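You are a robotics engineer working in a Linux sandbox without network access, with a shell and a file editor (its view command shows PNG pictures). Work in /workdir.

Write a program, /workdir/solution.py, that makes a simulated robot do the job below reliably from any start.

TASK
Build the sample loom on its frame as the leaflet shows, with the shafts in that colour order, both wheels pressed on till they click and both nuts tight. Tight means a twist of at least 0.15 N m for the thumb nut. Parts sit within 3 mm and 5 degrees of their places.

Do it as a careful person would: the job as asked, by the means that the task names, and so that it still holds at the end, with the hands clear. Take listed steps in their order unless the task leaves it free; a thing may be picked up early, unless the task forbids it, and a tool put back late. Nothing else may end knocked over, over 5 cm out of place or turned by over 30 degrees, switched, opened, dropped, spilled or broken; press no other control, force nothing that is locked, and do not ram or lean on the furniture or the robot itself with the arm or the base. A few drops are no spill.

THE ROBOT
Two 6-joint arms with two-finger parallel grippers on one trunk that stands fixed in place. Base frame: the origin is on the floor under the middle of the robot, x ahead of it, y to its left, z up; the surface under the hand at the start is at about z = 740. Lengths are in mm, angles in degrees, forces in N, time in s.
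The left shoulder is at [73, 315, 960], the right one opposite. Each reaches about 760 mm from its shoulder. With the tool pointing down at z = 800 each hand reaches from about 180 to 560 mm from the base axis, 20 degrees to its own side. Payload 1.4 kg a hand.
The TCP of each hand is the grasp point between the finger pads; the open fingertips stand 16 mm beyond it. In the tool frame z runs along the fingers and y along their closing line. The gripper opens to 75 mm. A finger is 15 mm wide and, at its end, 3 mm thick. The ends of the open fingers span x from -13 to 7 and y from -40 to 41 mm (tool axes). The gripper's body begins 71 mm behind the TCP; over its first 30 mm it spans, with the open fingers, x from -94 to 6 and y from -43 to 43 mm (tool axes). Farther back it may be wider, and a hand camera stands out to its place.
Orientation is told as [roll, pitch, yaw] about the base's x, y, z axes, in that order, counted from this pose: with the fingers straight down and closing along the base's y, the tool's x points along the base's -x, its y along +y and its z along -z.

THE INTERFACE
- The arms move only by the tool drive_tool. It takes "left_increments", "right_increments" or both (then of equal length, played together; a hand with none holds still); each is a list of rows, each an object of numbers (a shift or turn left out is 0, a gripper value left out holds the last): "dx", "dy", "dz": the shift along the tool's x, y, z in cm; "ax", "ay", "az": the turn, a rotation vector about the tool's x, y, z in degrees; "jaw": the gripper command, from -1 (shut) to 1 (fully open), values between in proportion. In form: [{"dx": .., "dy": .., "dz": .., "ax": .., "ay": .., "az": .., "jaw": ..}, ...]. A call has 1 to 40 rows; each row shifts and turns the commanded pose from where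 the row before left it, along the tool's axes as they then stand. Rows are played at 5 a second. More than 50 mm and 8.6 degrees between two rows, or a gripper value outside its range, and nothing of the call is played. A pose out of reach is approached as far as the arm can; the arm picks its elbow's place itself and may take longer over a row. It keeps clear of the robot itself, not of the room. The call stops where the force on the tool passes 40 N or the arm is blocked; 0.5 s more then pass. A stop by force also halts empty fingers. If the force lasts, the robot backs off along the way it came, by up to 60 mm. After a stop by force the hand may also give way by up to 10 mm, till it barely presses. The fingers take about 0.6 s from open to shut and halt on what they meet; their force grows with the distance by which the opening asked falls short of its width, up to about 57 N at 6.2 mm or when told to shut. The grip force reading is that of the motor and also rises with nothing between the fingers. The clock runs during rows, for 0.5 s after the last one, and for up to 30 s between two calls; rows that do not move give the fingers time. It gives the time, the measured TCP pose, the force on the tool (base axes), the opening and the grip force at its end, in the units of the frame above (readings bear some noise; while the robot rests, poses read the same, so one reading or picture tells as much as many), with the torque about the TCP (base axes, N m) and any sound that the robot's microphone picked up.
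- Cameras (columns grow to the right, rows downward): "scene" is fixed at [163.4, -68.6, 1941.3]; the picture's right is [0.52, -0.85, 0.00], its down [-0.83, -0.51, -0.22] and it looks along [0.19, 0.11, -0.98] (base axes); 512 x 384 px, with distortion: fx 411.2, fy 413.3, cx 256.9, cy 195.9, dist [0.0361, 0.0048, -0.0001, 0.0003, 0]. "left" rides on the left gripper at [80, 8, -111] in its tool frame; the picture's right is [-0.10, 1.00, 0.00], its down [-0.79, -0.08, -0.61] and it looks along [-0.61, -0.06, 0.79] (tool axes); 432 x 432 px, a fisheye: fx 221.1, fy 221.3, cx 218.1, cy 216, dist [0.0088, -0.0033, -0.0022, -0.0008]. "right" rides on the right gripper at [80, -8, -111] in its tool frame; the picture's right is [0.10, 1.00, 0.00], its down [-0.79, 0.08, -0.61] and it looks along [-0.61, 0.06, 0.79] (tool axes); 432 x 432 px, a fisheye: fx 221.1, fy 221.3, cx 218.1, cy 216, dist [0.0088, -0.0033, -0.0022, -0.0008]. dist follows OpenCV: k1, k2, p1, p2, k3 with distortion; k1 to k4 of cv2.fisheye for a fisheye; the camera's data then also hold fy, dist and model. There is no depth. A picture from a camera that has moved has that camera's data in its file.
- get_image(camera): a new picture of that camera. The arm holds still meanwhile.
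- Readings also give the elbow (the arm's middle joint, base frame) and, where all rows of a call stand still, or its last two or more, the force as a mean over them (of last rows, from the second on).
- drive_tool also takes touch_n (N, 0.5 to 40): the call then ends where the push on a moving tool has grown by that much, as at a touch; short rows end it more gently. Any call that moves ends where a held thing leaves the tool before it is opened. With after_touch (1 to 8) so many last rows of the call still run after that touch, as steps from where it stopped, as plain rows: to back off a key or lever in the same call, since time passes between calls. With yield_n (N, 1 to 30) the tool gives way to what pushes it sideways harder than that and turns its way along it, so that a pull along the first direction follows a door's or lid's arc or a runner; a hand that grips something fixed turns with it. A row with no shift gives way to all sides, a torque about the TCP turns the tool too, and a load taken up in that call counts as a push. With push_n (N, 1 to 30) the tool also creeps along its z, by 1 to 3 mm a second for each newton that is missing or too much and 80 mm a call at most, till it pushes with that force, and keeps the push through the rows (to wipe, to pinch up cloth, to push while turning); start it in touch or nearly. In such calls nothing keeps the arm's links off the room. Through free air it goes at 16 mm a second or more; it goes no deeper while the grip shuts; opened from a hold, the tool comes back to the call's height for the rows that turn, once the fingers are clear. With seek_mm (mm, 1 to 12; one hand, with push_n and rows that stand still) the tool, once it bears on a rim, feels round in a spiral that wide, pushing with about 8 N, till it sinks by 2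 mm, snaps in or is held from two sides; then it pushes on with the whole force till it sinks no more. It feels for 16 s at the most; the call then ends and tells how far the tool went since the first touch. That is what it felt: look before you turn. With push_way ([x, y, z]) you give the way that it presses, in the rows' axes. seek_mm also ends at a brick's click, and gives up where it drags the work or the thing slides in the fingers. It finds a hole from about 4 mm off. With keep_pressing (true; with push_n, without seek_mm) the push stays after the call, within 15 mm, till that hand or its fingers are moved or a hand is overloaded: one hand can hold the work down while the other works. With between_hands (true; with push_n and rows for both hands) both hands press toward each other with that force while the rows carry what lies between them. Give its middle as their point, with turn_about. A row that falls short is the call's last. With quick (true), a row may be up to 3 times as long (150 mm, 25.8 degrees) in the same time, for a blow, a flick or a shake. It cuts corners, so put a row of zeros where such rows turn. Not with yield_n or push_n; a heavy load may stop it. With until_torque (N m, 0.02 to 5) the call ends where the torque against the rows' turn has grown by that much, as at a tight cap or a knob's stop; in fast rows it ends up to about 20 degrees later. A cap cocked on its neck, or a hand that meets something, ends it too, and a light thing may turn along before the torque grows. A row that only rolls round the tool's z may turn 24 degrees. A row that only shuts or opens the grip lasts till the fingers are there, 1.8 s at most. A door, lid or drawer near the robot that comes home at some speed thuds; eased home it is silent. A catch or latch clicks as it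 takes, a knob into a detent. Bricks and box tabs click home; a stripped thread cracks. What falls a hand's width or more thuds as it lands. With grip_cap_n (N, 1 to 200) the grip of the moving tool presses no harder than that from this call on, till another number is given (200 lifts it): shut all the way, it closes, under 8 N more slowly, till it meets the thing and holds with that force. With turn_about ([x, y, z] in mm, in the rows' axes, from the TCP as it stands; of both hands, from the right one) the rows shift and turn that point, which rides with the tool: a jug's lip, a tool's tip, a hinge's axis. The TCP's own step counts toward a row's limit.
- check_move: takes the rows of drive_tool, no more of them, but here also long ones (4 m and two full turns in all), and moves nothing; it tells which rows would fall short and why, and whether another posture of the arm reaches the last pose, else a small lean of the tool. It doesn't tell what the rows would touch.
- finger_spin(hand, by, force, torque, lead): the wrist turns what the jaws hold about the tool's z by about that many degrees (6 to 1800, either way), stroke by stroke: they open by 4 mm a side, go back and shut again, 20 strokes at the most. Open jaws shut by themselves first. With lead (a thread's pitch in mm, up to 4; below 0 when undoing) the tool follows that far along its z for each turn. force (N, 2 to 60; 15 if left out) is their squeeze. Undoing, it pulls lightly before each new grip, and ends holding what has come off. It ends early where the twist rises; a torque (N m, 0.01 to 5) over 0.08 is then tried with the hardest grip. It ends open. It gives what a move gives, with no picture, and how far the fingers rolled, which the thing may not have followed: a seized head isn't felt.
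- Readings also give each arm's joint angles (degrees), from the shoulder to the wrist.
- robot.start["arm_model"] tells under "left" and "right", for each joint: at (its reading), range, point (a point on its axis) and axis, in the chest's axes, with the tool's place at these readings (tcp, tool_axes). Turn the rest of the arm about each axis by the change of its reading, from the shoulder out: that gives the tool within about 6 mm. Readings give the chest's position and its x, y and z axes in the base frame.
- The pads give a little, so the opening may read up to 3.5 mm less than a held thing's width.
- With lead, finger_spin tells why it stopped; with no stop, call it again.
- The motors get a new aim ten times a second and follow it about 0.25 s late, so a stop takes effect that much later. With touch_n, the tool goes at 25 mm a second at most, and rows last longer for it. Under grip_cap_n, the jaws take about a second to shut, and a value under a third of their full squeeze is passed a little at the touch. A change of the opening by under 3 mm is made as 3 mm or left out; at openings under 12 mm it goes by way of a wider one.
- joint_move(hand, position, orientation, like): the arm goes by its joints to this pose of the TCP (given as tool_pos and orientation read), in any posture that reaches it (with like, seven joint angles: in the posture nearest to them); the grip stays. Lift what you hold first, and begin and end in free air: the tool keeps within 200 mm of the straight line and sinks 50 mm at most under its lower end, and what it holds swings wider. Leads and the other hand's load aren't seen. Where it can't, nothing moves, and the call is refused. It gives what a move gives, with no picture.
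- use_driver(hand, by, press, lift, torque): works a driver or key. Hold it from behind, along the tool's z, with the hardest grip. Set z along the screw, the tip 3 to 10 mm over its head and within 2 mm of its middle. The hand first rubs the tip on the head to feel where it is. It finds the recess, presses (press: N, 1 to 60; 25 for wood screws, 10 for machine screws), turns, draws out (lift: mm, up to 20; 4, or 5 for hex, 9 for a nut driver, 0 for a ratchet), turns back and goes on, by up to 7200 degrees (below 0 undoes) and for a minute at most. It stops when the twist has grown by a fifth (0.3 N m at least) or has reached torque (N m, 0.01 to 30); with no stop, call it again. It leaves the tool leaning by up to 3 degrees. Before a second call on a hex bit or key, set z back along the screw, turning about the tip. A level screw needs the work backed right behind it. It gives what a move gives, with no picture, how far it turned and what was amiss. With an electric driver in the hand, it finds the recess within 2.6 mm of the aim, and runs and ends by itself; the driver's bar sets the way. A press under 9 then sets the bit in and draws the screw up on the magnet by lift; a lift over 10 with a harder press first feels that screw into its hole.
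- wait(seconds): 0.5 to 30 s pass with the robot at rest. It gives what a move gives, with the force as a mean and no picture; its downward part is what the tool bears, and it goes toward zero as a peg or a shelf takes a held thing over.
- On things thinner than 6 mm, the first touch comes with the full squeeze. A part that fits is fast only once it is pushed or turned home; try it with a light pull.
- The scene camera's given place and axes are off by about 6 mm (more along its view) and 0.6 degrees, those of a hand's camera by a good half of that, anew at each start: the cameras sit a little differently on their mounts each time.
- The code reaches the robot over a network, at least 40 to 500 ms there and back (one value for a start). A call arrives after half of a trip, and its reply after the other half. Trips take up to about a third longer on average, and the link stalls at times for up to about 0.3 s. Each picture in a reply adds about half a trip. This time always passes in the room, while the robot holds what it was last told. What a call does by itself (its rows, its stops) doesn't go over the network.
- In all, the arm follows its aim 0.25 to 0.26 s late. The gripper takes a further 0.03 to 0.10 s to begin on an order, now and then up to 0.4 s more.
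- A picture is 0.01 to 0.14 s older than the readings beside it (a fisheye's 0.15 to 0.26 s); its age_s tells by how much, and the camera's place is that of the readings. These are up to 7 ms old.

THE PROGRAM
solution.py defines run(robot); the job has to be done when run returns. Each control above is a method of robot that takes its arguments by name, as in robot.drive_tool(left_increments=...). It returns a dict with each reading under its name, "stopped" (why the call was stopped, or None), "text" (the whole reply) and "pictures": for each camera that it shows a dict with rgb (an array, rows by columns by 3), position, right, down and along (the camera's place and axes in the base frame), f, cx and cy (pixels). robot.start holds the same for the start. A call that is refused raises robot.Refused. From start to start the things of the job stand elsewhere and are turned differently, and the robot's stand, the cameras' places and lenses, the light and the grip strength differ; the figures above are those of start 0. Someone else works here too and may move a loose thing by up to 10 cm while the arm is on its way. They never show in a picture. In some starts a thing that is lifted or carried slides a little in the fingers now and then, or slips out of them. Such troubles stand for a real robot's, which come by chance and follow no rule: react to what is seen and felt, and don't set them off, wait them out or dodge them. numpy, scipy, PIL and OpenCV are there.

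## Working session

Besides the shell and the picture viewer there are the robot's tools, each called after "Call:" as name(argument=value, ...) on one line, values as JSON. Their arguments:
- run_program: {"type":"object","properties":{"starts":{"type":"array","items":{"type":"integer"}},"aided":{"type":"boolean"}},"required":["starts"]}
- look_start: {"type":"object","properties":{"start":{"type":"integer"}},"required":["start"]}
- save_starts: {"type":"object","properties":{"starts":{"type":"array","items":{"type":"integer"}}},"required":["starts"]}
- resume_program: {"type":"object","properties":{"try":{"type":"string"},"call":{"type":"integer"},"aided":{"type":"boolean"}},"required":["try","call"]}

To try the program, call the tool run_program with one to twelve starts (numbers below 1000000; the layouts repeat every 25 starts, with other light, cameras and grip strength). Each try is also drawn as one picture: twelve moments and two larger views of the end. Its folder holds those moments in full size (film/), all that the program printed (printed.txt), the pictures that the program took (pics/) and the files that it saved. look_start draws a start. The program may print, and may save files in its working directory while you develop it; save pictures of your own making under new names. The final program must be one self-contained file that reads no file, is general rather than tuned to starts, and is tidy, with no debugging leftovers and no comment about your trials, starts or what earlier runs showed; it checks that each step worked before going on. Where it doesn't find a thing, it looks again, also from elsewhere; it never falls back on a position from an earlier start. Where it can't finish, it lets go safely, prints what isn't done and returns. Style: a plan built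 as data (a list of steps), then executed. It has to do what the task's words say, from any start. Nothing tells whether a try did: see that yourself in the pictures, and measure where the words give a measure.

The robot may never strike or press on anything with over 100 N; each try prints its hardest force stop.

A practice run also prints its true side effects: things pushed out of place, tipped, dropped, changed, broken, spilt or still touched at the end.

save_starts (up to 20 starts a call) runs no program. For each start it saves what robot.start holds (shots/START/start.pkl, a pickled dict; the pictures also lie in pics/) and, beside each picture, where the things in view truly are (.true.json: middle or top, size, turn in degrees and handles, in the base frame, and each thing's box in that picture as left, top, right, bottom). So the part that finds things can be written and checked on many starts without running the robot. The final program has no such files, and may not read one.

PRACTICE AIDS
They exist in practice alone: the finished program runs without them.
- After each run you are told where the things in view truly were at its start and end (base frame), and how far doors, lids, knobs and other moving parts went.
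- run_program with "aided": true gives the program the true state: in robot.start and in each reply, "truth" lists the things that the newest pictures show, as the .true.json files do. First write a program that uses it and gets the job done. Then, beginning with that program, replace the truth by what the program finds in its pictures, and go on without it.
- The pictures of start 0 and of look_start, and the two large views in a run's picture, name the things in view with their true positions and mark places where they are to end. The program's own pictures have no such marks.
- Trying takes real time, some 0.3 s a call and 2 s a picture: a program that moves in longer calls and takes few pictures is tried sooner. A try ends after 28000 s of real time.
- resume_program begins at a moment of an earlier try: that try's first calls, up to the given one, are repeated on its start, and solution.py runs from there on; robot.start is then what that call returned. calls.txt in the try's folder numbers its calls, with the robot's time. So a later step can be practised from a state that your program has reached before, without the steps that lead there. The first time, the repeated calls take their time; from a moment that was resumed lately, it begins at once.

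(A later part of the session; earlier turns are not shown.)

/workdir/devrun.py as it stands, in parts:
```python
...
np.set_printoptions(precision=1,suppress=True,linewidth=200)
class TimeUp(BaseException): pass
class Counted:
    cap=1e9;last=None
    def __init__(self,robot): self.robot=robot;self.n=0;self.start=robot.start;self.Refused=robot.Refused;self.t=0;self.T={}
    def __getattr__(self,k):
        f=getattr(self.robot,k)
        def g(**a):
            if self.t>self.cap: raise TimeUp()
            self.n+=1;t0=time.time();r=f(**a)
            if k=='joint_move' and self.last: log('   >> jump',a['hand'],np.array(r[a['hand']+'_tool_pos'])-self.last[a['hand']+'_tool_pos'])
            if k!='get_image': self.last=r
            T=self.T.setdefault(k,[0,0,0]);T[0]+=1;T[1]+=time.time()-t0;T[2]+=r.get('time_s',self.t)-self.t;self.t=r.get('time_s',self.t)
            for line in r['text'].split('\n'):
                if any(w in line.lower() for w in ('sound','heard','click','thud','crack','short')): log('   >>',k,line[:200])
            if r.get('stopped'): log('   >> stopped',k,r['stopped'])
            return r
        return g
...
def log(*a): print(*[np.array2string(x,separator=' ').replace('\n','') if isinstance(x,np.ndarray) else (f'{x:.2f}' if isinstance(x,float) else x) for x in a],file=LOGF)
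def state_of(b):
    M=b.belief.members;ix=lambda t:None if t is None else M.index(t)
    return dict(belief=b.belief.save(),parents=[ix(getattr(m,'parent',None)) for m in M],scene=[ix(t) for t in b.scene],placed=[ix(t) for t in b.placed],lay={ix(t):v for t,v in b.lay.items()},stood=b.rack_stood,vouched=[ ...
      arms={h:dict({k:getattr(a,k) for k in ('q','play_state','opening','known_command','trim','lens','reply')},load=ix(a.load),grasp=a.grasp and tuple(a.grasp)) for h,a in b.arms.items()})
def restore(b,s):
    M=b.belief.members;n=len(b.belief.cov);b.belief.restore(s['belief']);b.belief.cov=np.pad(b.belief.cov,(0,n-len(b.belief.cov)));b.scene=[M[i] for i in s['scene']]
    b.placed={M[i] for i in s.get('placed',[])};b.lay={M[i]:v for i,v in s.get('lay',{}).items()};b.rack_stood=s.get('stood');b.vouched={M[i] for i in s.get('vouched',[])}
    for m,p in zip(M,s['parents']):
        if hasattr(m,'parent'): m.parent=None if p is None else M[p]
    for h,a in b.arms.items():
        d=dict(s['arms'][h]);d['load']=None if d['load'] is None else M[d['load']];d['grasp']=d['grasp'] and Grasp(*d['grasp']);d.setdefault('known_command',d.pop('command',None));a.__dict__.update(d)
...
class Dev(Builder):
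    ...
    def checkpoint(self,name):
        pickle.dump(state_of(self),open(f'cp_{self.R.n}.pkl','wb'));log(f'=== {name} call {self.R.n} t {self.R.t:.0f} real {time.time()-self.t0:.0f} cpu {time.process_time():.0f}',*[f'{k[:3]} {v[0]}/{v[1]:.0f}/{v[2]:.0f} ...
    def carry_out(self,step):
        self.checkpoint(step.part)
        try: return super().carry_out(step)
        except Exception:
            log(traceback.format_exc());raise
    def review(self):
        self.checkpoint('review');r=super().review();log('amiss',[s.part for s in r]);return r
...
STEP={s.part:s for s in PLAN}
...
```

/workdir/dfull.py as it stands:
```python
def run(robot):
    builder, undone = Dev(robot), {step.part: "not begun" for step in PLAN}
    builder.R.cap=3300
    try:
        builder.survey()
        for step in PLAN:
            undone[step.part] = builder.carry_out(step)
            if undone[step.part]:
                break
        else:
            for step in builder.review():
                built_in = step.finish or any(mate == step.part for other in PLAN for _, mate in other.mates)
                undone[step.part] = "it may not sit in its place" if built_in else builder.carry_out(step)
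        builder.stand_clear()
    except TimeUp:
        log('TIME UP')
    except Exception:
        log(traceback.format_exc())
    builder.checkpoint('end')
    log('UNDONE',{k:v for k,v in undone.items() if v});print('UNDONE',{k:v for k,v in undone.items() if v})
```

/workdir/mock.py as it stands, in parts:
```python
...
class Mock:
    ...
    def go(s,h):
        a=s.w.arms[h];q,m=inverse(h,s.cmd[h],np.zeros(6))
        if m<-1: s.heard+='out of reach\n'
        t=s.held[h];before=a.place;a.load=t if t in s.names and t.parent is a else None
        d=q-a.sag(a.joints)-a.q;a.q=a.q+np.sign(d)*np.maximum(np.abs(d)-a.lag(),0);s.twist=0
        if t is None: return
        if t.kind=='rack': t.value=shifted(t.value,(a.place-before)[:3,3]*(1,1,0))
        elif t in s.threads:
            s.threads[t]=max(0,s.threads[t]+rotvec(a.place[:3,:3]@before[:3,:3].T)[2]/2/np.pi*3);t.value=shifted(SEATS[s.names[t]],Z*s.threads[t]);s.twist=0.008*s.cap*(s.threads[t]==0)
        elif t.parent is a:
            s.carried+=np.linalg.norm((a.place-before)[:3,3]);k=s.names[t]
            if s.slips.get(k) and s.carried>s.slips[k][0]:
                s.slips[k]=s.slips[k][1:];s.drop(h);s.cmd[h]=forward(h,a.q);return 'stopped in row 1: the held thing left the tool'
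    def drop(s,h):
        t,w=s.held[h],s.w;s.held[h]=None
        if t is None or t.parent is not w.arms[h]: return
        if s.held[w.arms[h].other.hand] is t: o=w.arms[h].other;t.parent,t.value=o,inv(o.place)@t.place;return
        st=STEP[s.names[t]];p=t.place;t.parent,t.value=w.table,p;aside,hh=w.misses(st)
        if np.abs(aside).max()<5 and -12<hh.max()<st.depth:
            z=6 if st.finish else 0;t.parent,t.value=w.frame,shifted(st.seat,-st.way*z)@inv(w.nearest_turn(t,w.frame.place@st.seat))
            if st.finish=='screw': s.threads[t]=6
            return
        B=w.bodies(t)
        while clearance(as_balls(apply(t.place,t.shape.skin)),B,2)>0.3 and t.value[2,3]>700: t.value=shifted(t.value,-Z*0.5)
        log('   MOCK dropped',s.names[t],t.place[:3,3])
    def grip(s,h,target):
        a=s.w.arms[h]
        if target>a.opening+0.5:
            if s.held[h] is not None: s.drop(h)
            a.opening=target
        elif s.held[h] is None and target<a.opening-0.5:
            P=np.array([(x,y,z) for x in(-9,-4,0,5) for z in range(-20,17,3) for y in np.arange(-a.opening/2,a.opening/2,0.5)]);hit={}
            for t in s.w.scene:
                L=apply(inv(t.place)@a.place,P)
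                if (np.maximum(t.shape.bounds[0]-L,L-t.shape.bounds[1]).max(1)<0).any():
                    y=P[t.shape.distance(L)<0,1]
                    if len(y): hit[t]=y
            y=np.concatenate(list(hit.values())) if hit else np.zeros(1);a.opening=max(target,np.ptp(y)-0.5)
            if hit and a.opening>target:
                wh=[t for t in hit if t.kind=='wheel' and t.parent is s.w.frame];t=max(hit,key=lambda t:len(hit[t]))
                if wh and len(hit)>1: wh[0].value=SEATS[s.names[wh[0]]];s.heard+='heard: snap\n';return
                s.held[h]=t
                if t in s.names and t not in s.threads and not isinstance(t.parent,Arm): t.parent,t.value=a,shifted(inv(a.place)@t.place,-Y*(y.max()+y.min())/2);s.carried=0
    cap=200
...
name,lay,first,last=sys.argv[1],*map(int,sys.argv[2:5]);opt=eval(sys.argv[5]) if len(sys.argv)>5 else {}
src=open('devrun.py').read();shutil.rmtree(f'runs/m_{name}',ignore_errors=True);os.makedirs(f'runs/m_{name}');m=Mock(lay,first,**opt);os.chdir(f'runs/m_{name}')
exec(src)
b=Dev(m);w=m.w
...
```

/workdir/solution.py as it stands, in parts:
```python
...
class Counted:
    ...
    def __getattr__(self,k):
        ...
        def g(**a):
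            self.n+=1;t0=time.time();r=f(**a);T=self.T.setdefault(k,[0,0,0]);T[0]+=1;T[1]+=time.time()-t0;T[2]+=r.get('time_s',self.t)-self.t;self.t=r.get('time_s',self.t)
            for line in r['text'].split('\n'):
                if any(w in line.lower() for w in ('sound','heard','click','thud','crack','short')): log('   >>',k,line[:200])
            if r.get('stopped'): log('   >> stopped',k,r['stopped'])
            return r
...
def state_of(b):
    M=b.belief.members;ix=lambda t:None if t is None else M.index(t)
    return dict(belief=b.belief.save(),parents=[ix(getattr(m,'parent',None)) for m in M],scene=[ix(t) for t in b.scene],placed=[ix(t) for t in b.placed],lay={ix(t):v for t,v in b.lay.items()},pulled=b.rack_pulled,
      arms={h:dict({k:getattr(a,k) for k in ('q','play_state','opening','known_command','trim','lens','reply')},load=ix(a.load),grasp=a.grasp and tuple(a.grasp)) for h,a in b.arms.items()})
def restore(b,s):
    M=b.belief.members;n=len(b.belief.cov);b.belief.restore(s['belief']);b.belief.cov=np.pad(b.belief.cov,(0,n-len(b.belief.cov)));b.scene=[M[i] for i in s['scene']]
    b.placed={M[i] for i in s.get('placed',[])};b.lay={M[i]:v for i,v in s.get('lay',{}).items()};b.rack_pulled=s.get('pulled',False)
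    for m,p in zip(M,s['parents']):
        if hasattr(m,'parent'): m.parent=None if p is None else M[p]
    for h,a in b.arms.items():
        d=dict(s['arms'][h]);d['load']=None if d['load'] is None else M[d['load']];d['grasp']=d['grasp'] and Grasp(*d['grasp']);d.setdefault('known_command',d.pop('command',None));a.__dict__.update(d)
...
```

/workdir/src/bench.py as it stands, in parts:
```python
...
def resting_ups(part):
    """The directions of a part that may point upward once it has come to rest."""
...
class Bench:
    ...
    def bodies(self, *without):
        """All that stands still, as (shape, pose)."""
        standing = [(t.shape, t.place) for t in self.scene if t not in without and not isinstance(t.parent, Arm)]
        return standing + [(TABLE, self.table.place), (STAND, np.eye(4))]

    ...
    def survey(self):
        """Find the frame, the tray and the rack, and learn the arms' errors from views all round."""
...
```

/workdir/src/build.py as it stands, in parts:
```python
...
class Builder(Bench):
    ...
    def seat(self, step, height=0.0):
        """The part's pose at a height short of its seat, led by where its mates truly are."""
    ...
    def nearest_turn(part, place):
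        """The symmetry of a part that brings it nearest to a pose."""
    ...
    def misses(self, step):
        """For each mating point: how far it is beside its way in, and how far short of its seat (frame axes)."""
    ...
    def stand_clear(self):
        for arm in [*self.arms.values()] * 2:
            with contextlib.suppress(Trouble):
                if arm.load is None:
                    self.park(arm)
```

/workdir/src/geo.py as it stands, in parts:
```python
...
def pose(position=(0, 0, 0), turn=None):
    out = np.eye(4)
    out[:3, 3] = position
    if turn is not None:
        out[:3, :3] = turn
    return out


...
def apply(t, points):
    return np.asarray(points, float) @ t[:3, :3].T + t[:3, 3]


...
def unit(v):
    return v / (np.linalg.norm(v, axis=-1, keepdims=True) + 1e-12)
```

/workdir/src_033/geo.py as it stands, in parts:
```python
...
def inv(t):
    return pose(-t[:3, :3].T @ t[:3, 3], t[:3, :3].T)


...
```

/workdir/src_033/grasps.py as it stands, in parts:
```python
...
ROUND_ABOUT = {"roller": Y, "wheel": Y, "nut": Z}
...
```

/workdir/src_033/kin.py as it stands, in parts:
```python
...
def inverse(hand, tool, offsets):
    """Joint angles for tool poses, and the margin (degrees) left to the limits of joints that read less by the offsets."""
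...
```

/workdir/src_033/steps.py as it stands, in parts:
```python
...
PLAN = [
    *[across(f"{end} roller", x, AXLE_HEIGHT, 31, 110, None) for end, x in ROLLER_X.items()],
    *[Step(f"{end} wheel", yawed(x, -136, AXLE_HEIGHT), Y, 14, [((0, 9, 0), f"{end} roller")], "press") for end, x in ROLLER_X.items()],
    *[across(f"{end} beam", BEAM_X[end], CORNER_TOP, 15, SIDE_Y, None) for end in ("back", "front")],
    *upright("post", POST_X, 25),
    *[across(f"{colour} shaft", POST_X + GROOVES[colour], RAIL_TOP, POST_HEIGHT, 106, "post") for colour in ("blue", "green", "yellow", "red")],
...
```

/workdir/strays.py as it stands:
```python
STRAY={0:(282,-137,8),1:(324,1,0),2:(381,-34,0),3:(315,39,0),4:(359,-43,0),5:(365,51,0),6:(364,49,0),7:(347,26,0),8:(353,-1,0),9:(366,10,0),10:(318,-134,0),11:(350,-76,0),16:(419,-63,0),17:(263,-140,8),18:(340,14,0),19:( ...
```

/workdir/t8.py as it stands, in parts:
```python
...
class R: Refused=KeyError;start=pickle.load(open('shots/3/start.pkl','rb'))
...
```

```bash
cd /workdir && python3 - <<'E'
s=open('devrun.py').read()
s=s.replace("pulled=b.rack_pulled,","stood=b.rack_stood,vouched=[ix(t) for t in b.vouched],")
s=s.replace("b.rack_pulled=s.get('pulled',False)","b.rack_stood=s.get('stood');b.vouched={M[i] for i in s.get('vouched',[])}")
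s=s.replace("""            self.n+=1;t0=time.time();r=f(**a);""","""            if self.t>self.cap: raise TimeUp()
            self.n+=1;t0=time.time();r=f(**a)
            if k=='joint_move' and self.last: log('   >> jump',a['hand'],np.array(r[a['hand']+'_tool_pos'])-self.last[a['hand']+'_tool_pos'])
            if k!='get_image': self.last=r
            """)
s=s.replace("class Counted:\n","class TimeUp(BaseException): pass\nclass Counted:\n    cap=1e9;last=None\n")
open('devrun.py','w').write(s)
open('dfull.py','w').write('''def run(robot):
    builder, undone = Dev(robot), {step.part: "not begun" for step in PLAN}
    builder.R.cap=3300
    try:
        builder.survey()
        for step in PLAN:
            undone[step.part] = builder.carry_out(step)
            if undone[step.part]:
                break
        else:
            for step in builder.review():
                built_in = step.finish or any(mate == step.part for other in PLAN for _, mate in other.mates)
                undone[step.part] = "it may not sit in its place" if built_in else builder.carry_out(step)
        builder.stand_clear()
    except TimeUp:
        log('TIME UP')
    except Exception:
        log(traceback.format_exc())
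    builder.checkpoint('end')
    log('UNDONE',{k:v for k,v in undone.items() if v});print('UNDONE',{k:v for k,v in undone.items() if v})
''')
E
export OMP_NUM_THREADS=1 OPENBLAS_NUM_THREADS=1
(time python3 mock.py a 11 13 15 > /tmp/ma.txt 2>&1) 2>/tmp/ta.txt &
(time python3 mock.py b 7 4 7 "dict(slips={'back beam':[30],'left post':[200]},moves={'front beam':(-50,20,0)})" > /tmp/mb.txt 2>&1) 2>/tmp/tb.txt &
wait; cat /tmp/ma.txt /tmp/ta.txt /tmp/mb.txt /tmp/tb.txt; cat lg.sh
```

```text
real	0m50.041s
user	0m49.545s
sys	0m0.332s

real	5m2.617s
user	5m1.556s
sys	0m0.460s
# compact logs: lg.sh run [from call] [width] [to call]
for d in runs/$1*; do echo "## $d"; grep -v -e '^ *~*^*$' -e '^ *[~^]\+[~^ ]*$' -e '^    [a-z]' -e ' survey [0-9]' $d/log.txt | awk -v c=${2:-0} -v e=${4:-99999} '{if($1 ~ /^[0-9]+$/) n=$1} n>=c && n<=e' | sed -e 's/  */ /g' -e 's/\[ /[/g' -e 's/File "solution.py", line//' -e 's/ joi .*//' -e '/s at \[/s/\] \[[^[]*$/]/' -e 's/\. /  /g; s/\.\]/]/g; s/  */ /g' | cut -c1-${3:-170}; done
```

```bash
cd /workdir && sh lg.sh m_a 0 200 | grep -v "stroke\|>> jump" | head -120
```

```text
## runs/m_a
=== right nut call 0 t 0 real 0 cpu 1
 4 6s look nut 1 share 0.95 seen 45 
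 4 6s chain right c=8.6 p=[-7 0 23] z=[0.5 0 -0.8] y=[0 1 0] |
 13 24s look nut 1 share 0.98 seen 58 
 16 29s look nut 1 share 0.97 seen 57 
 17 34s closing [-0.2 -0.3 0.1 0 0 0 ] [0 0 -0 -0 -0 -0]
 21 39s look nut 1 share 0.93 seen 37 
 21 39s chain right c=0.0 p=[-7 -0 23] z=[0.5 0 -0.8] y=[0 1 0] |
 29 53s look nut 1 share 0.93 seen 37 
 37 68s look nut 2 share 0.90 seen 50 
 37 68s at [[0.1 0.2]] [18.9]
 38 73s entered [[-0 0.1 0 ]] [4]
 39 78s worked 3.00 [[-8.2 -1.9 0 ]] [-4.3]
 42 79s look nut 2 share 0.95 seen 28 
 42 79s at [[-8.1 -2.2]] [-4.4]
 MOCK dropped right nut [491.6 -265.6 967.9]
 49 94s sweep right 136 [0.2 0.5 -0.8]
 52 97s look nut 1 share 0.95 seen 51 
 52 97s nut at [[-8 -2.1 0 ]] [-4.6]
 MOCK dropped right nut [494.5 -255.5 961.2]
 MOCK dropped right post [493.1 -262.6 810.8]
 63 120s TROUBLE the jaws missed it
 70 131s look nut 1 share 0.33 seen 38 WIDE
 70 131s seated? [[-8.1 -2.1 0 ]] [-4.7] 38.42 0.33
 73 135s look nut 1 share 0.60 seen 47 WIDE
 73 135s seated? [[-7.3 1.2 0 ]] [-6.5] 47.15 0.60
 76 142s look nut 1 share 0.92 seen 18 
 76 142s seated? [[-5.7 6.5 0 ]] [-10.2] 18.00 0.92
 76 142s TROUBLE it does not sit in its place
 79 150s look nut 1 share 0.89 seen 31 
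 79 150s TROUBLE found no way to take hold of it
 83 159s look nut 1 share 0.94 seen 31 
 83 159s TROUBLE found no way to take hold of it
 87 166s look nut 1 share 0.87 seen 28 
 87 166s TROUBLE found no way to take hold of it
 90 170s look nut 1 share 0.96 seen 27 
 90 170s TROUBLE found no way to take hold of it
RESULT right nut found no way to take hold of it true [[-1.9 6.9 0 ]] [-11]
=== left nut call 90 t 170 real 23 cpu 24
 93 176s look nut 1 share 0.14 seen 38 WIDE
 98 182s found nut 0.94 [689.7 92.3 741.3] [0.6 0.1 0 ]
 102 189s look nut 1 share 0.98 seen 60 
 108 201s look rack 1 share 0.87 seen 182 
 111 205s look rack 1 share 0.88 seen 146 
 112 210s closing [0 -0 -0 -0 -0 0] [-0 0 -0 -0 0 -0]
 119 225s look rack 1 share 0.91 seen 116 
 120 227s slid [-118 -0 -0] [-117.3 -2.1 0.2 0 0 -0 ]
 120 227s chain left c=6.5 p=[-7 4 18] z=[0.7 -0.4 -0.6] y=[0.5 0.9 0 ] |
 127 238s look nut 1 share 0.95 seen 69 
 130 242s look nut 1 share 0.94 seen 65 
 131 247s closing [0 0 -0 0 0 -0] [-0 0 -0 -0 0 -0]
 135 252s look nut 1 share 0.88 seen 17 
 135 252s chain left c=0.0 p=[-7 4 18] z=[0.7 -0.4 -0.6] y=[0.5 0.9 0 ] |
 143 262s look nut 1 share 0.81 seen 21 
 149 271s look nut 2 share 0.81 seen 38 
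 149 271s at [[-0.1 0.1]] [19]
 150 275s entered [[-0 0 0]] [4.6]
 151 281s worked 3.00 [[-10.2 5.3 0 ]] [-12.7]
 154 282s look nut 2 share 0.00 seen 0 WIDE
 154 282s at [[-10.4 4.9]] [-12.8]
 MOCK dropped left nut [489.1 -31.9 959.5]
 MOCK touch left -4.09
 158 290s sweep right 112 [0.1 0.7 -0.7]
 165 305s look nut 1 share 0.90 seen 25 
 165 305s nut at [[-10.7 5 0 ]] [-12.6]
 MOCK touch right -1.83
 MOCK touch right -1.83
 MOCK dropped left post [494.4 -40.1 809.8]
 172 318s TROUBLE the jaws missed it
 179 328s look nut 1 share 0.90 seen 23 
 179 328s seated? [[-10.8 4.9 0 ]] [-12.7] 23.44 0.90
 183 341s look nut 1 share 0.86 seen 19 
 183 341s seated? [[-10.8 5.2 0 ]] [-13] 19.72 0.86
 186 350s look nut 1 share 0.91 seen 36 
 186 350s seated? [[-10.7 5 0 ]] [-12.7] 36.13 0.91
 186 350s TROUBLE it does not sit in its place
 191 361s look nut 1 share 0.92 seen 38 
 191 361s TROUBLE found no way to take hold of it
 195 364s look nut 1 share 0.89 seen 37 
 195 364s TROUBLE found no way to take hold of it
 199 376s look nut 1 share 0.92 seen 24 
 199 376s TROUBLE found no way to take hold of it
 203 388s look nut 1 share 0.93 seen 31 
 203 388s TROUBLE found no way to take hold of it
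 206 395s look rack 1 share 0.88 seen 181 
 209 399s look rack 1 share 0.88 seen 147 
 210 404s closing [0.1 -0 -0 0 0 0 ] [-0 0 -0 -0 0 0]
 216 417s look rack 1 share 0.91 seen 117 
 217 420s slid [117.6 0.1 -0 ] [0.6 -0.2 0.1 0 -0 0.1]
RESULT left nut found no way to take hold of it true [[-8.2 6.6 0 ]] [-12.7]
END rack [342.6 173.9 740 ]
```

```bash
cd /workdir && sh lg.sh m_b 0 160 | grep -v ">> jump\| look " | head -150
```

```text
## runs/m_b
=== back beam call 0 t 0 real 0 cpu 1
 0 0s chain right c=4.3 p=[0 -42 19] z=[0 0 -1] y=[1 0 0] | left c=3.4 p=[-4 -3 9] z=[1 0.2 0 ] y=[0 0 -1] |
 12 21s closing [0 0 -0 0 0 -0] [-0 0 -0 -0 0 0]
 MOCK dropped back beam [457.9 -479.8 748.5]
 >> stopped drive_tool stopped in row 1: the held thing left the tool
 14 24s TROUBLE it slipped out of the right hand
 23 37s chain right c=4.8 p=[0 -42 19] z=[0 0 -1] y=[1 0 0] | left c=3.7 p=[-4 -3 9] z=[1 0.2 0 ] y=[0 0 -1] |
 31 52s closing [0.1 0 -0 0 0 -0 ] [0 0 -0 -0 0 -0]
 35 57s chain right c=0.0 p=[-0 -43 19] z=[-0 0 -1] y=[1 -0 -0] | left c=4.4 p=[-4 -3 9] z=[1 0.2 0 ] y=[0 0 -1] |
 50 84s closing [-0 -0.1 -0 0 -0 -0 ] [0 0 -0 -0 -0 -0]
 56 90s chain left c=0.0 p=[-5 -3 9] z=[1 0.2 -0 ] y=[-0 -0 -1] |
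 70 118s at [[0.1 0.1] [0.3 0.1]] [21.8 22 ]
 71 122s entered [[-0 0.1 0 ] [0.1 0.1 0 ]] [6 6]
 72 124s glided [[-0 0.1 0 ] [0 0.1 0 ]] [-3.1 -3.3]
 75 125s at [[-0.1 0.2] [-0.1 0.2]] [-3.2 -3.2]
 81 130s seated? [[0 0.1 0 ] [0.4 0.1 0 ]] [-0.7 -0.4] 172.64 0.98
RESULT back beam None true [[0 0 0] [0 0 0]] [0 0]
=== front beam call 81 t 130 real 20 cpu 21
 81 130s chain right c=5.5 p=[0 2 19] z=[0 0 -1] y=[1 0 0] |
 91 151s TROUBLE it is not where it was
 101 166s found beam 0.95 [356.2 -460 747.6] [0.4 -0.3 -180 ]
 104 171s chain right c=6.7 p=[0 -2 19] z=[0 0 -1] y=[-1 0 0] |
 111 184s closing [-0 -0 -0 0 -0 -0] [-0 0 -0 -0 -0 0]
 115 189s chain right c=0.0 p=[-0 -3 19] z=[-0 0 -1] y=[-1 -0 0] |
 128 212s at [[0 -0.1] [-0.2 -0.1]] [22.7 21.4]
 129 216s entered [[-0 0 0 ] [-0.1 0 0 ]] [6.1 6 ]
 130 217s glided [[-0.1 0 0 ] [-0.1 0 0 ]] [-3 -3]
 133 218s at [[-0.1 -0.1] [0.1 -0 ]] [-3.1 -3 ]
 139 224s seated? [[0.1 -0.1 0 ] [0.3 -0.1 0 ]] [-0.4 -1.1] 184.80 0.97
RESULT front beam None true [[0 0 0] [0 0 0]] [0 0]
=== left post call 139 t 224 real 34 cpu 34
 139 224s chain left c=2.5 p=[-1 0 128] z=[0.6 0 -0.8] y=[0 1 0] |
 149 245s closing [0 -0 -0 -0 0 0] [-0 0 -0 -0 0 0]
 153 250s chain left c=0.0 p=[-2 0 128] z=[0.6 0 -0.8] y=[-0 1 -0] |
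 MOCK dropped left post [578.4 229.7 798.4]
 >> stopped drive_tool stopped in row 1: the held thing left the tool
 156 253s TROUBLE it slipped out of the left hand
 162 261s found post 0.29 [580.5 228.8 942.7] [1.1 -5.8 5.8]
 165 264s found post 0.36 [580.5 228.7 943 ] [1.1 -5.8 5.8]
 168 268s found post 0.33 [580.5 228.7 942.9] [1.1 -5.8 5.8]
 171 274s found post 0.71 [347.3 267.2 756.8] [89.6 0.6 0.7]
 177 283s found post 0.22 [347.4 267.2 756.8] [89.6 0.6 0.7]
 180 289s found post 0.17 [347.3 267.2 756.8] [89.6 0.6 0.7]
 183 293s found post 0.43 [347.3 267.2 756.8] [89.6 0.6 0.7]
 183 293s TROUBLE did not find it
 186 295s found post 0.49 [580.5 228.7 942.9] [1.1 -5.8 5.8]
 190 300s found post 0.38 [580.5 228.7 942.9] [1.1 -5.8 5.8]
 193 303s found post 0.44 [580.5 228.7 942.9] [1.1 -5.8 5.8]
 196 306s found post 0.36 [580.5 228.7 943 ] [1.1 -5.8 5.8]
 MOCK touch left -7.71
 MOCK touch left -17.39
 200 311s found post 0.64 [539.1 239.8 756.3] [70.2 -68.9 -68.8]
 209 329s found post 0.64 [422.5 250.3 757.9] [62.8 75.7 59.8]
 219 341s found post 0.56 [548.5 45.2 755.9] [73.6 -66.2 -72.4]
 223 350s TROUBLE found no way to take hold of it
 226 357s TROUBLE found no way to take hold of it
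 229 365s TROUBLE found no way to take hold of it
 235 378s TROUBLE found no way to take hold of it
RESULT left post found no way to take hold of it true [[130.9 264.7 0 ] [130.4 269.9 0 ]] [-19.1 -14.2]
END rack [271 166 740]
```

```bash
cd /workdir && python3 - <<'E'
s=open('mock.py').read()
s=s.replace("""        if t is None: return
        if t.kind=='rack'""","""        if t is None: return
        if t in s.names and t.parent is a:
            st=STEP[s.names[t]];aside,hh=s.w.misses(st);floor={'screw':5.5,'press':5.5}.get(st.finish,0)
            if getattr(s,'inside',None) is t and hh.max()>st.depth or s.held[a.other.hand] is t: s.inside=None
            elif getattr(s,'inside',None) is t or (np.abs(aside).max()<3 and -5<hh.max()<st.depth):
                s.inside=t;seat=s.w.seat(st,max(floor,hh.mean()));a.q=inverse(h,seat@inv(s.w.nearest_turn(t,seat))@inv(t.value),np.zeros(6))[0]
        if t.kind=='rack'""")
s=s.replace("""        B=w.bodies(t)
""","""        B=w.bodies(t);s.inside=None
        ups=resting_ups(t) if t.kind not in ROUND_ABOUT else [Z] if t.kind=='nut' else [unit(p[2,:3]*(1,0,1))]
        u=max(ups,key=lambda u:p[2,:3]@u);mid=pose(apply(p,t.shape.bounds.mean(0)));t.value=mid@pose(turn=Rotation.align_vectors([Z],[p[:3,:3]@u])[0].as_matrix())@inv(mid)@p
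""")
s=s.replace("""            if st.finish=='screw': s.threads[t]=6
""","""            if st.finish=='screw': s.threads[t]=6
            s.inside=None
""")
s=s.replace("if t in s.names and t not in s.threads and","if t in s.names and t not in s.threads and t.parent is not s.w.frame and")
open('mock.py','w').write(s)
E
export OMP_NUM_THREADS=1 OPENBLAS_NUM_THREADS=1
(time timeout 560 python3 mock.py a 11 12 19 > /tmp/ma.txt 2>&1) 2>/tmp/ta.txt &
(time timeout 560 python3 mock.py b 9 0 13 > /tmp/mb.txt 2>&1) 2>/tmp/tb.txt &
wait; cat /tmp/ma.txt /tmp/ta.txt /tmp/mb.txt /tmp/tb.txt; grep -h "RESULT\|TROUBLE\|MOCK\|amiss\|END" runs/m_a/log.txt runs/m_b/log.txt | cut -c1-150
```

```text
real	2m0.913s
user	1m58.856s
sys	0m0.736s

real	9m20.010s
user	9m14.437s
sys	0m1.675s
RESULT castle top None true [[0. 0. 0.] [0. 0. 0.]] [0. 0.]
RESULT right nut None true [[0. 0. 0.]] [0.]
 202   390s TROUBLE it is not on its stud
   MOCK touch right -1.61
   MOCK touch right -1.61
   MOCK touch right -1.51
   MOCK touch right -1.51
   MOCK touch right -1.51
   MOCK touch right -1.51
   MOCK touch right -1.51
 303   589s TROUBLE it did not get tight
   MOCK touch right -1.61
   MOCK touch right -1.61
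   MOCK touch right -1.51
   MOCK touch right -1.51
   MOCK touch right -1.51
   MOCK touch right -1.51
   MOCK touch right -1.51
 380   730s TROUBLE it did not get tight
   MOCK touch right -1.62
   MOCK touch right -1.62
   MOCK touch right -1.52
   MOCK touch right -1.52
   MOCK touch right -1.52
   MOCK touch right -1.52
   MOCK touch right -1.52
 452   854s TROUBLE it did not get tight
   MOCK touch right -1.61
   MOCK touch right -1.61
   MOCK touch right -1.52
   MOCK touch right -1.52
   MOCK touch right -1.52
   MOCK touch right -1.52
   MOCK touch right -1.52
 526   984s TROUBLE it did not get tight
RESULT left nut it did not get tight true [[0. 0. 0.]] [0.]
RESULT left beater arm None true [[0. 0. 0.] [0. 0. 0.]] [0. 0.]
RESULT right beater arm None true [[0. 0. 0.] [0. 0. 0.]] [0. 0.]
RESULT reed None true [[0. 0. 0.] [0. 0. 0.]] [0. 0.]
RESULT beater cap None true [[0. 0. 0.] [0. 0. 0.]] [0. 0.]
amiss []
END rack [342.5 174.  740. ]
RESULT front roller None true [[0. 0. 0.] [0. 0. 0.]] [0. 0.]
   MOCK touch right -1.79
RESULT back roller None true [[0. 0. 0.] [0. 0. 0.]] [0. 0.]
 187   310s TROUBLE it would not go in
 225   381s TROUBLE it would not go in
 310   530s TROUBLE it would not go in
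 396   682s TROUBLE it would not go in
   MOCK dropped front wheel [ 433.7 -168.3  763.5]
RESULT front wheel it would not go in true [[105.    0.  -34.5]] [-106.5]
 471   821s TROUBLE it would not go in
 510   899s TROUBLE it would not go in
 596  1053s TROUBLE it would not go in
 684  1210s TROUBLE it would not go in
   MOCK dropped back wheel [ 315.9 -464.5  771.4]
RESULT back wheel it would not go in true [[-218.3    0.   -26.6]] [180.6]
   MOCK touch left -7.66
RESULT back beam None true [[0. 0. 0.] [0. 0. 0.]] [0. 0.]
RESULT front beam None true [[0. 0. 0.] [0. 0. 0.]] [0. 0.]
RESULT left post None true [[0. 0. 0.] [0. 0. 0.]] [0. 0.]
   MOCK dropped right post [ 445.5 -334.9  827.3]
 893  1565s TROUBLE it does not sit in its place
 942  1651s TROUBLE did not find it
```

```bash
cd /workdir && sh lg.sh m_a 150 170 260 | grep -v "stroke" | head -70; sh lg.sh m_b 140 170 190 | head -50
```

```text
## runs/m_a
 155 305s look rack 1 share 0.90 seen 117 
 156 307s slid [-118 -0 -0] [-117.4 -2.1 0.1 0 -0 -0 ]
 156 307s chain left c=6.5 p=[-7 4 18] z=[0.7 -0.4 -0.6] y=[0.5 0.9 0 ] |
 >> jump left [0 -0 0]
 164 318s look nut 1 share 0.94 seen 70 
 167 323s look nut 1 share 0.95 seen 65 
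 168 328s closing [1.6 -0.2 0 0 0.2 -0 ] [0 0 -0 -0 0 -0]
 172 333s look nut 1 share 0.90 seen 16 
 172 333s chain left c=0.0 p=[-8 5 17] z=[0.7 -0.4 -0.6] y=[0.5 0.9 -0 ] |
 178 342s look nut 1 share 0.91 seen 17 
 185 354s look nut 2 share 0.93 seen 24 
 185 354s at [[-0.4 0.1]] [19.1]
 186 358s entered [[-2.1 0.3 0 ]] [-2.1]
 187 364s worked 3.00 [[-2.3 0.1 0 ]] [-2.1]
 190 365s look nut 2 share 0.76 seen 20 
 190 365s at [[-2.4 0.2]] [-2.2]
 195 376s sweep right 112 [0.1 0.7 -0.7]
 >> jump left [-0 -0 0.1]
 202 390s look nut 1 share 0.27 seen 65 WIDE
 202 390s nut at [[-2.6 -0.1 0 ]] [-2.2]
 202 390s TROUBLE it is not on its stud
 207 403s look nut 1 share 0.93 seen 47 
 207 403s seated? [[0.2 -2.2 0 ]] [1.7] 47.58 0.93
 207 403s sweep right 112 [0.1 0.7 -0.7]
 >> jump right [0 0 0]
 213 417s look nut 1 share 0.96 seen 70 
 213 417s nut at [[-0.1 -0.8 0 ]] [6.4]
 MOCK touch right -1.61
 MOCK touch right -1.61
 >> jump right [0 0 0]
 236 466s look nut 1 share 0.90 seen 50 
 236 466s nut at [[-0 -0.1 0 ]] [2.6]
 >> jump right [0 0 0]
 251 498s look nut 1 share 0.92 seen 55 
 251 498s nut at [[-0 -0 0]] [0]
 MOCK touch right -1.51
## runs/m_b
 141 224s look wheel 1 share 0.88 seen 20 
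 144 228s look wheel 1 share 0.81 seen 12 
 145 233s closing [-0 0 0 -0 -0 -0] [0 0 -0 -0 -0 -0]
 149 238s look wheel 1 share 0.94 seen 26 
 149 238s chain right c=0.0 p=[3 -12 10] z=[-0.2 0.5 -0.8] y=[-1 0 0.3] |
 >> jump right [0 -0 -0]
 157 249s look wheel 1 share 0.97 seen 30 
 >> jump left [-0 -0 0]
 165 264s look wheel 2 share 0.93 seen 51 
 165 264s at [[0 0 0.2]] [21]
 166 268s entered [[-1.9 0 -2.1]] [4.8]
 167 269s glided [[-1.9 0 -2.1]] [4.8]
 168 275s worked 3.00 [[-1.8 0 -2.1]] [4.8]
 169 280s worked 4.00 [[-1.8 0 -2.1]] [4.8]
 172 281s look wheel 2 share 0.98 seen 39 
 172 281s at [[-1.8 0 -1.9]] [4.9]
 178 289s look wheel 2 share 0.93 seen 49 
 178 289s at [[-0.1 0 0 ]] [21.2]
 179 293s entered [[-1.8 0 -1.9]] [4.8]
 180 294s glided [[-1.8 0 -1.9]] [4.8]
 181 300s worked 3.00 [[-1.8 0 -1.9]] [4.8]
 182 306s worked 4.00 [[-1.8 0 -1.9]] [4.8]
 185 307s look wheel 2 share 0.98 seen 39 
 185 307s at [[-1.8 0 -1.8]] [4.9]
 187 310s TROUBLE it would not go in
 190 312s look wheel 1 share 0.97 seen 31 
 190 312s chain right c=0.0 p=[3 -12 10] z=[-0.2 0.5 -0.8] y=[-1 0 0.3] |
 >> jump right [0 -0 0]
```

```bash
cd /workdir && sh lg.sh m_b 780 170 1000 | head -120; grep "^===" runs/m_b/log.txt | cut -c1-80
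```

```text
## runs/m_b
 780 1377s look beam 1 share 0.97 seen 40 
 >> jump left [-0 0 0]
 787 1389s look beam 2 share 0.97 seen 108 
 787 1389s at [[-0.1 0 ] [0.1 0 ]] [21.7 22.3]
 788 1393s entered [[-2.2 -0.8 0 ] [-1.8 -0.8 0 ]] [3 4]
 789 1394s glided [[-2.2 -0.9 0 ] [-1.8 -0.8 0 ]] [-2.8 -1.8]
 792 1395s look beam 2 share 0.97 seen 92 
 792 1395s at [[-2.3 -0.8] [-1.9 -0.8]] [-2.9 -1.8]
 798 1401s look beam 2 share 0.95 seen 164 
 798 1401s seated? [[-0.2 -0.1 0 ] [-0.2 -0.1 0 ]] [-0.3 -0.8] 164.92 0.95
RESULT front beam None true [[0 0 0] [0 0 0]] [0 0]
=== left post call 798 t 1401 real 229 cpu 229
 798 1401s chain left c=2.5 p=[-1 0 128] z=[0.6 0 -0.8] y=[0 1 0] |
 802 1410s look post 1 share 0.92 seen 85 
 805 1415s look post 1 share 0.94 seen 77 
 806 1419s closing [-0 -0 -0 -0 -0 0] [0 0 -0 -0 -0 0]
 810 1424s look post 1 share 0.96 seen 50 
 810 1424s chain left c=0.0 p=[-2 -0 128] z=[0.6 -0 -0.8] y=[0 1 -0] |
 817 1434s look post 1 share 0.92 seen 54 
 823 1443s look post 2 share 0.91 seen 147 
 823 1443s at [[-0 -0] [-0 -0]] [31 31.1]
 824 1447s entered [[-4.5 2.3 0 ] [-4.5 2.2 0 ]] [8.8 8.1]
 825 1449s glided [[-4.6 2.4 0 ] [-4.6 2.3 0 ]] [-6.1 -6.9]
 828 1450s look post 2 share 0.93 seen 126 
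 828 1450s at [[-4.5 2.3] [-4.5 2.2]] [-6.2 -6.9]
 834 1457s look post 2 share 0.93 seen 195 WIDE
 834 1457s seated? [[0.2 0.3 0 ] [0.2 0.4 0 ]] [0 0.1] 195.17 0.93
RESULT left post None true [[0 0 0] [0 0 0]] [0 0]
=== right post call 834 t 1457 real 239 cpu 239
 834 1457s chain right c=11.2 p=[-24 0 133] z=[-0.9 0 -0.5] y=[0 -1 0] |
 >> jump left [-0 -0 0]
 >> jump right [-0 0 -0]
 844 1475s look post 1 share 0.89 seen 24 
 847 1480s look post 1 share 0.92 seen 22 
 848 1484s closing [0.1 -0.1 -0 0 0 -0 ] [-0 0 -0 0 0 0]
 852 1489s look post 1 share 0.94 seen 22 
 852 1489s chain right c=0.0 p=[-24 -0 133] z=[-0.9 -0 -0.5] y=[0 -1 0] |
 859 1501s look post 1 share 0.91 seen 29 
 866 1515s look post 2 share 0.91 seen 117 
 866 1515s at [[0.1 0.4] [0.1 0.2]] [30.9 30.8]
 867 1519s entered [[-5.1 0.3 0 ] [-5.1 0.2 0 ]] [8.7 9.6]
 868 1521s glided [[-5.2 0.3 0 ] [-5.1 0.2 0 ]] [-5.3 -4.4]
 871 1522s look post 2 share 0.93 seen 102 
 871 1522s at [[-5.2 0.4] [-5.2 0.2]] [-5.3 -4.4]
 MOCK dropped right post [445.5 -334.9 827.3]
 877 1528s look post 2 share 0.07 seen 171 WIDE
 877 1528s seated? [[-5.2 0.4 0 ] [-5.2 0.2 0 ]] [-5.3 -4.4] 171.86 0.07
 >> jump right [0 0 -0]
 886 1546s look post 1 share 0.09 seen 136 WIDE
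 886 1546s seated? [[-5.2 0.4 0 ] [-5.2 0.2 0 ]] [-5.3 -4.4] 136.67 0.09
 893 1565s look post 1 share 0.10 seen 126 WIDE
 893 1565s seated? [[-5.2 0.4 0 ] [-5.2 0.2 0 ]] [-5.3 -4.4] 126.95 0.10
 893 1565s TROUBLE it does not sit in its place
 >> jump left [-0.1 -0 0.1]
 898 1578s found post 0.24 [445.2 -262.6 810.1] [-1.7 -0.1 -179.8]
 901 1583s found post 0.24 [445.2 -262.6 810.1] [-1.7 -0.1 -179.8]
 905 1588s found post 0.31 [445.2 -262.6 810.1] [-1.7 -0.1 -179.8]
 >> jump right [-0 0 0.1]
 909 1594s found post 0.63 [307 -475.2 752.3] [-3.1 131.1 122.4]
 912 1601s look post 1 share 0.30 seen 45 WIDE
 915 1603s look post 1 share 0.22 seen 63 WIDE
 918 1607s found post 0.68 [446.3 -392.8 757.1] [90.1 -0 -0.1]
 921 1613s look post 1 share 0.45 seen 84 WIDE
 924 1615s look post 1 share 0.33 seen 80 WIDE
 929 1626s found post 0.34 [446.3 -392.8 757.1] [90.1 -0 -0.1]
 935 1641s found post 0.63 [446.9 -403.8 757.6] [90.3 0.1 0 ]
 938 1646s look post 1 share 0.41 seen 63 WIDE
 >> jump right [-0 0 0.2]
 942 1651s look post 1 share 0.36 seen 73 WIDE
 942 1651s TROUBLE did not find it
 945 1655s found post 0.36 [445.2 -262.6 810.1] [-1.7 -0.1 -179.8]
 948 1662s found post 0.24 [445.2 -262.6 810.1] [-1.7 -0.1 -179.8]
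 951 1670s found post 0.33 [445.2 -262.6 810.1] [-1.7 -0.1 -179.8]
 954 1677s found post 0.24 [445.2 -262.6 810.1] [-1.7 -0.1 -179.8]
 >> jump right [-0 -0 -0]
 958 1682s found post 0.57 [308.2 -474.3 754.4] [-0.5 -128.8 -123.8]
 961 1691s look post 1 share 0.51 seen 76 WIDE
 964 1700s look post 1 share 0.49 seen 65 WIDE
 >> jump left [-0 -0 0]
 970 1715s found post 0.50 [308.2 -474.3 754.4] [-0.5 -128.8 -123.8]
=== front roller call 53 t 83 real 35 cpu 36 joi 3/0/3 dri 18/0/64 wai 16/0/16 g
=== back roller call 92 t 143 real 43 cpu 43 joi 5/0/5 dri 38/0/115 wai 23/0/23 
=== front wheel call 132 t 204 real 50 cpu 50 joi 6/0/6 dri 60/0/168 wai 30/0/30
=== back wheel call 411 t 714 real 137 cpu 136 joi 17/0/17 dri 210/2/620 wai 77/
=== back beam call 698 t 1240 real 203 cpu 203 joi 28/0/28 dri 364/4/1087 wai 12
=== front beam call 759 t 1338 real 221 cpu 220 joi 30/0/30 dri 394/5/1171 wai 1
=== left post call 798 t 1401 real 229 cpu 229 joi 32/0/32 dri 414/5/1225 wai 14
=== right post call 834 t 1457 real 239 cpu 239 joi 32/0/32 dri 433/5/1274 wai 1
```

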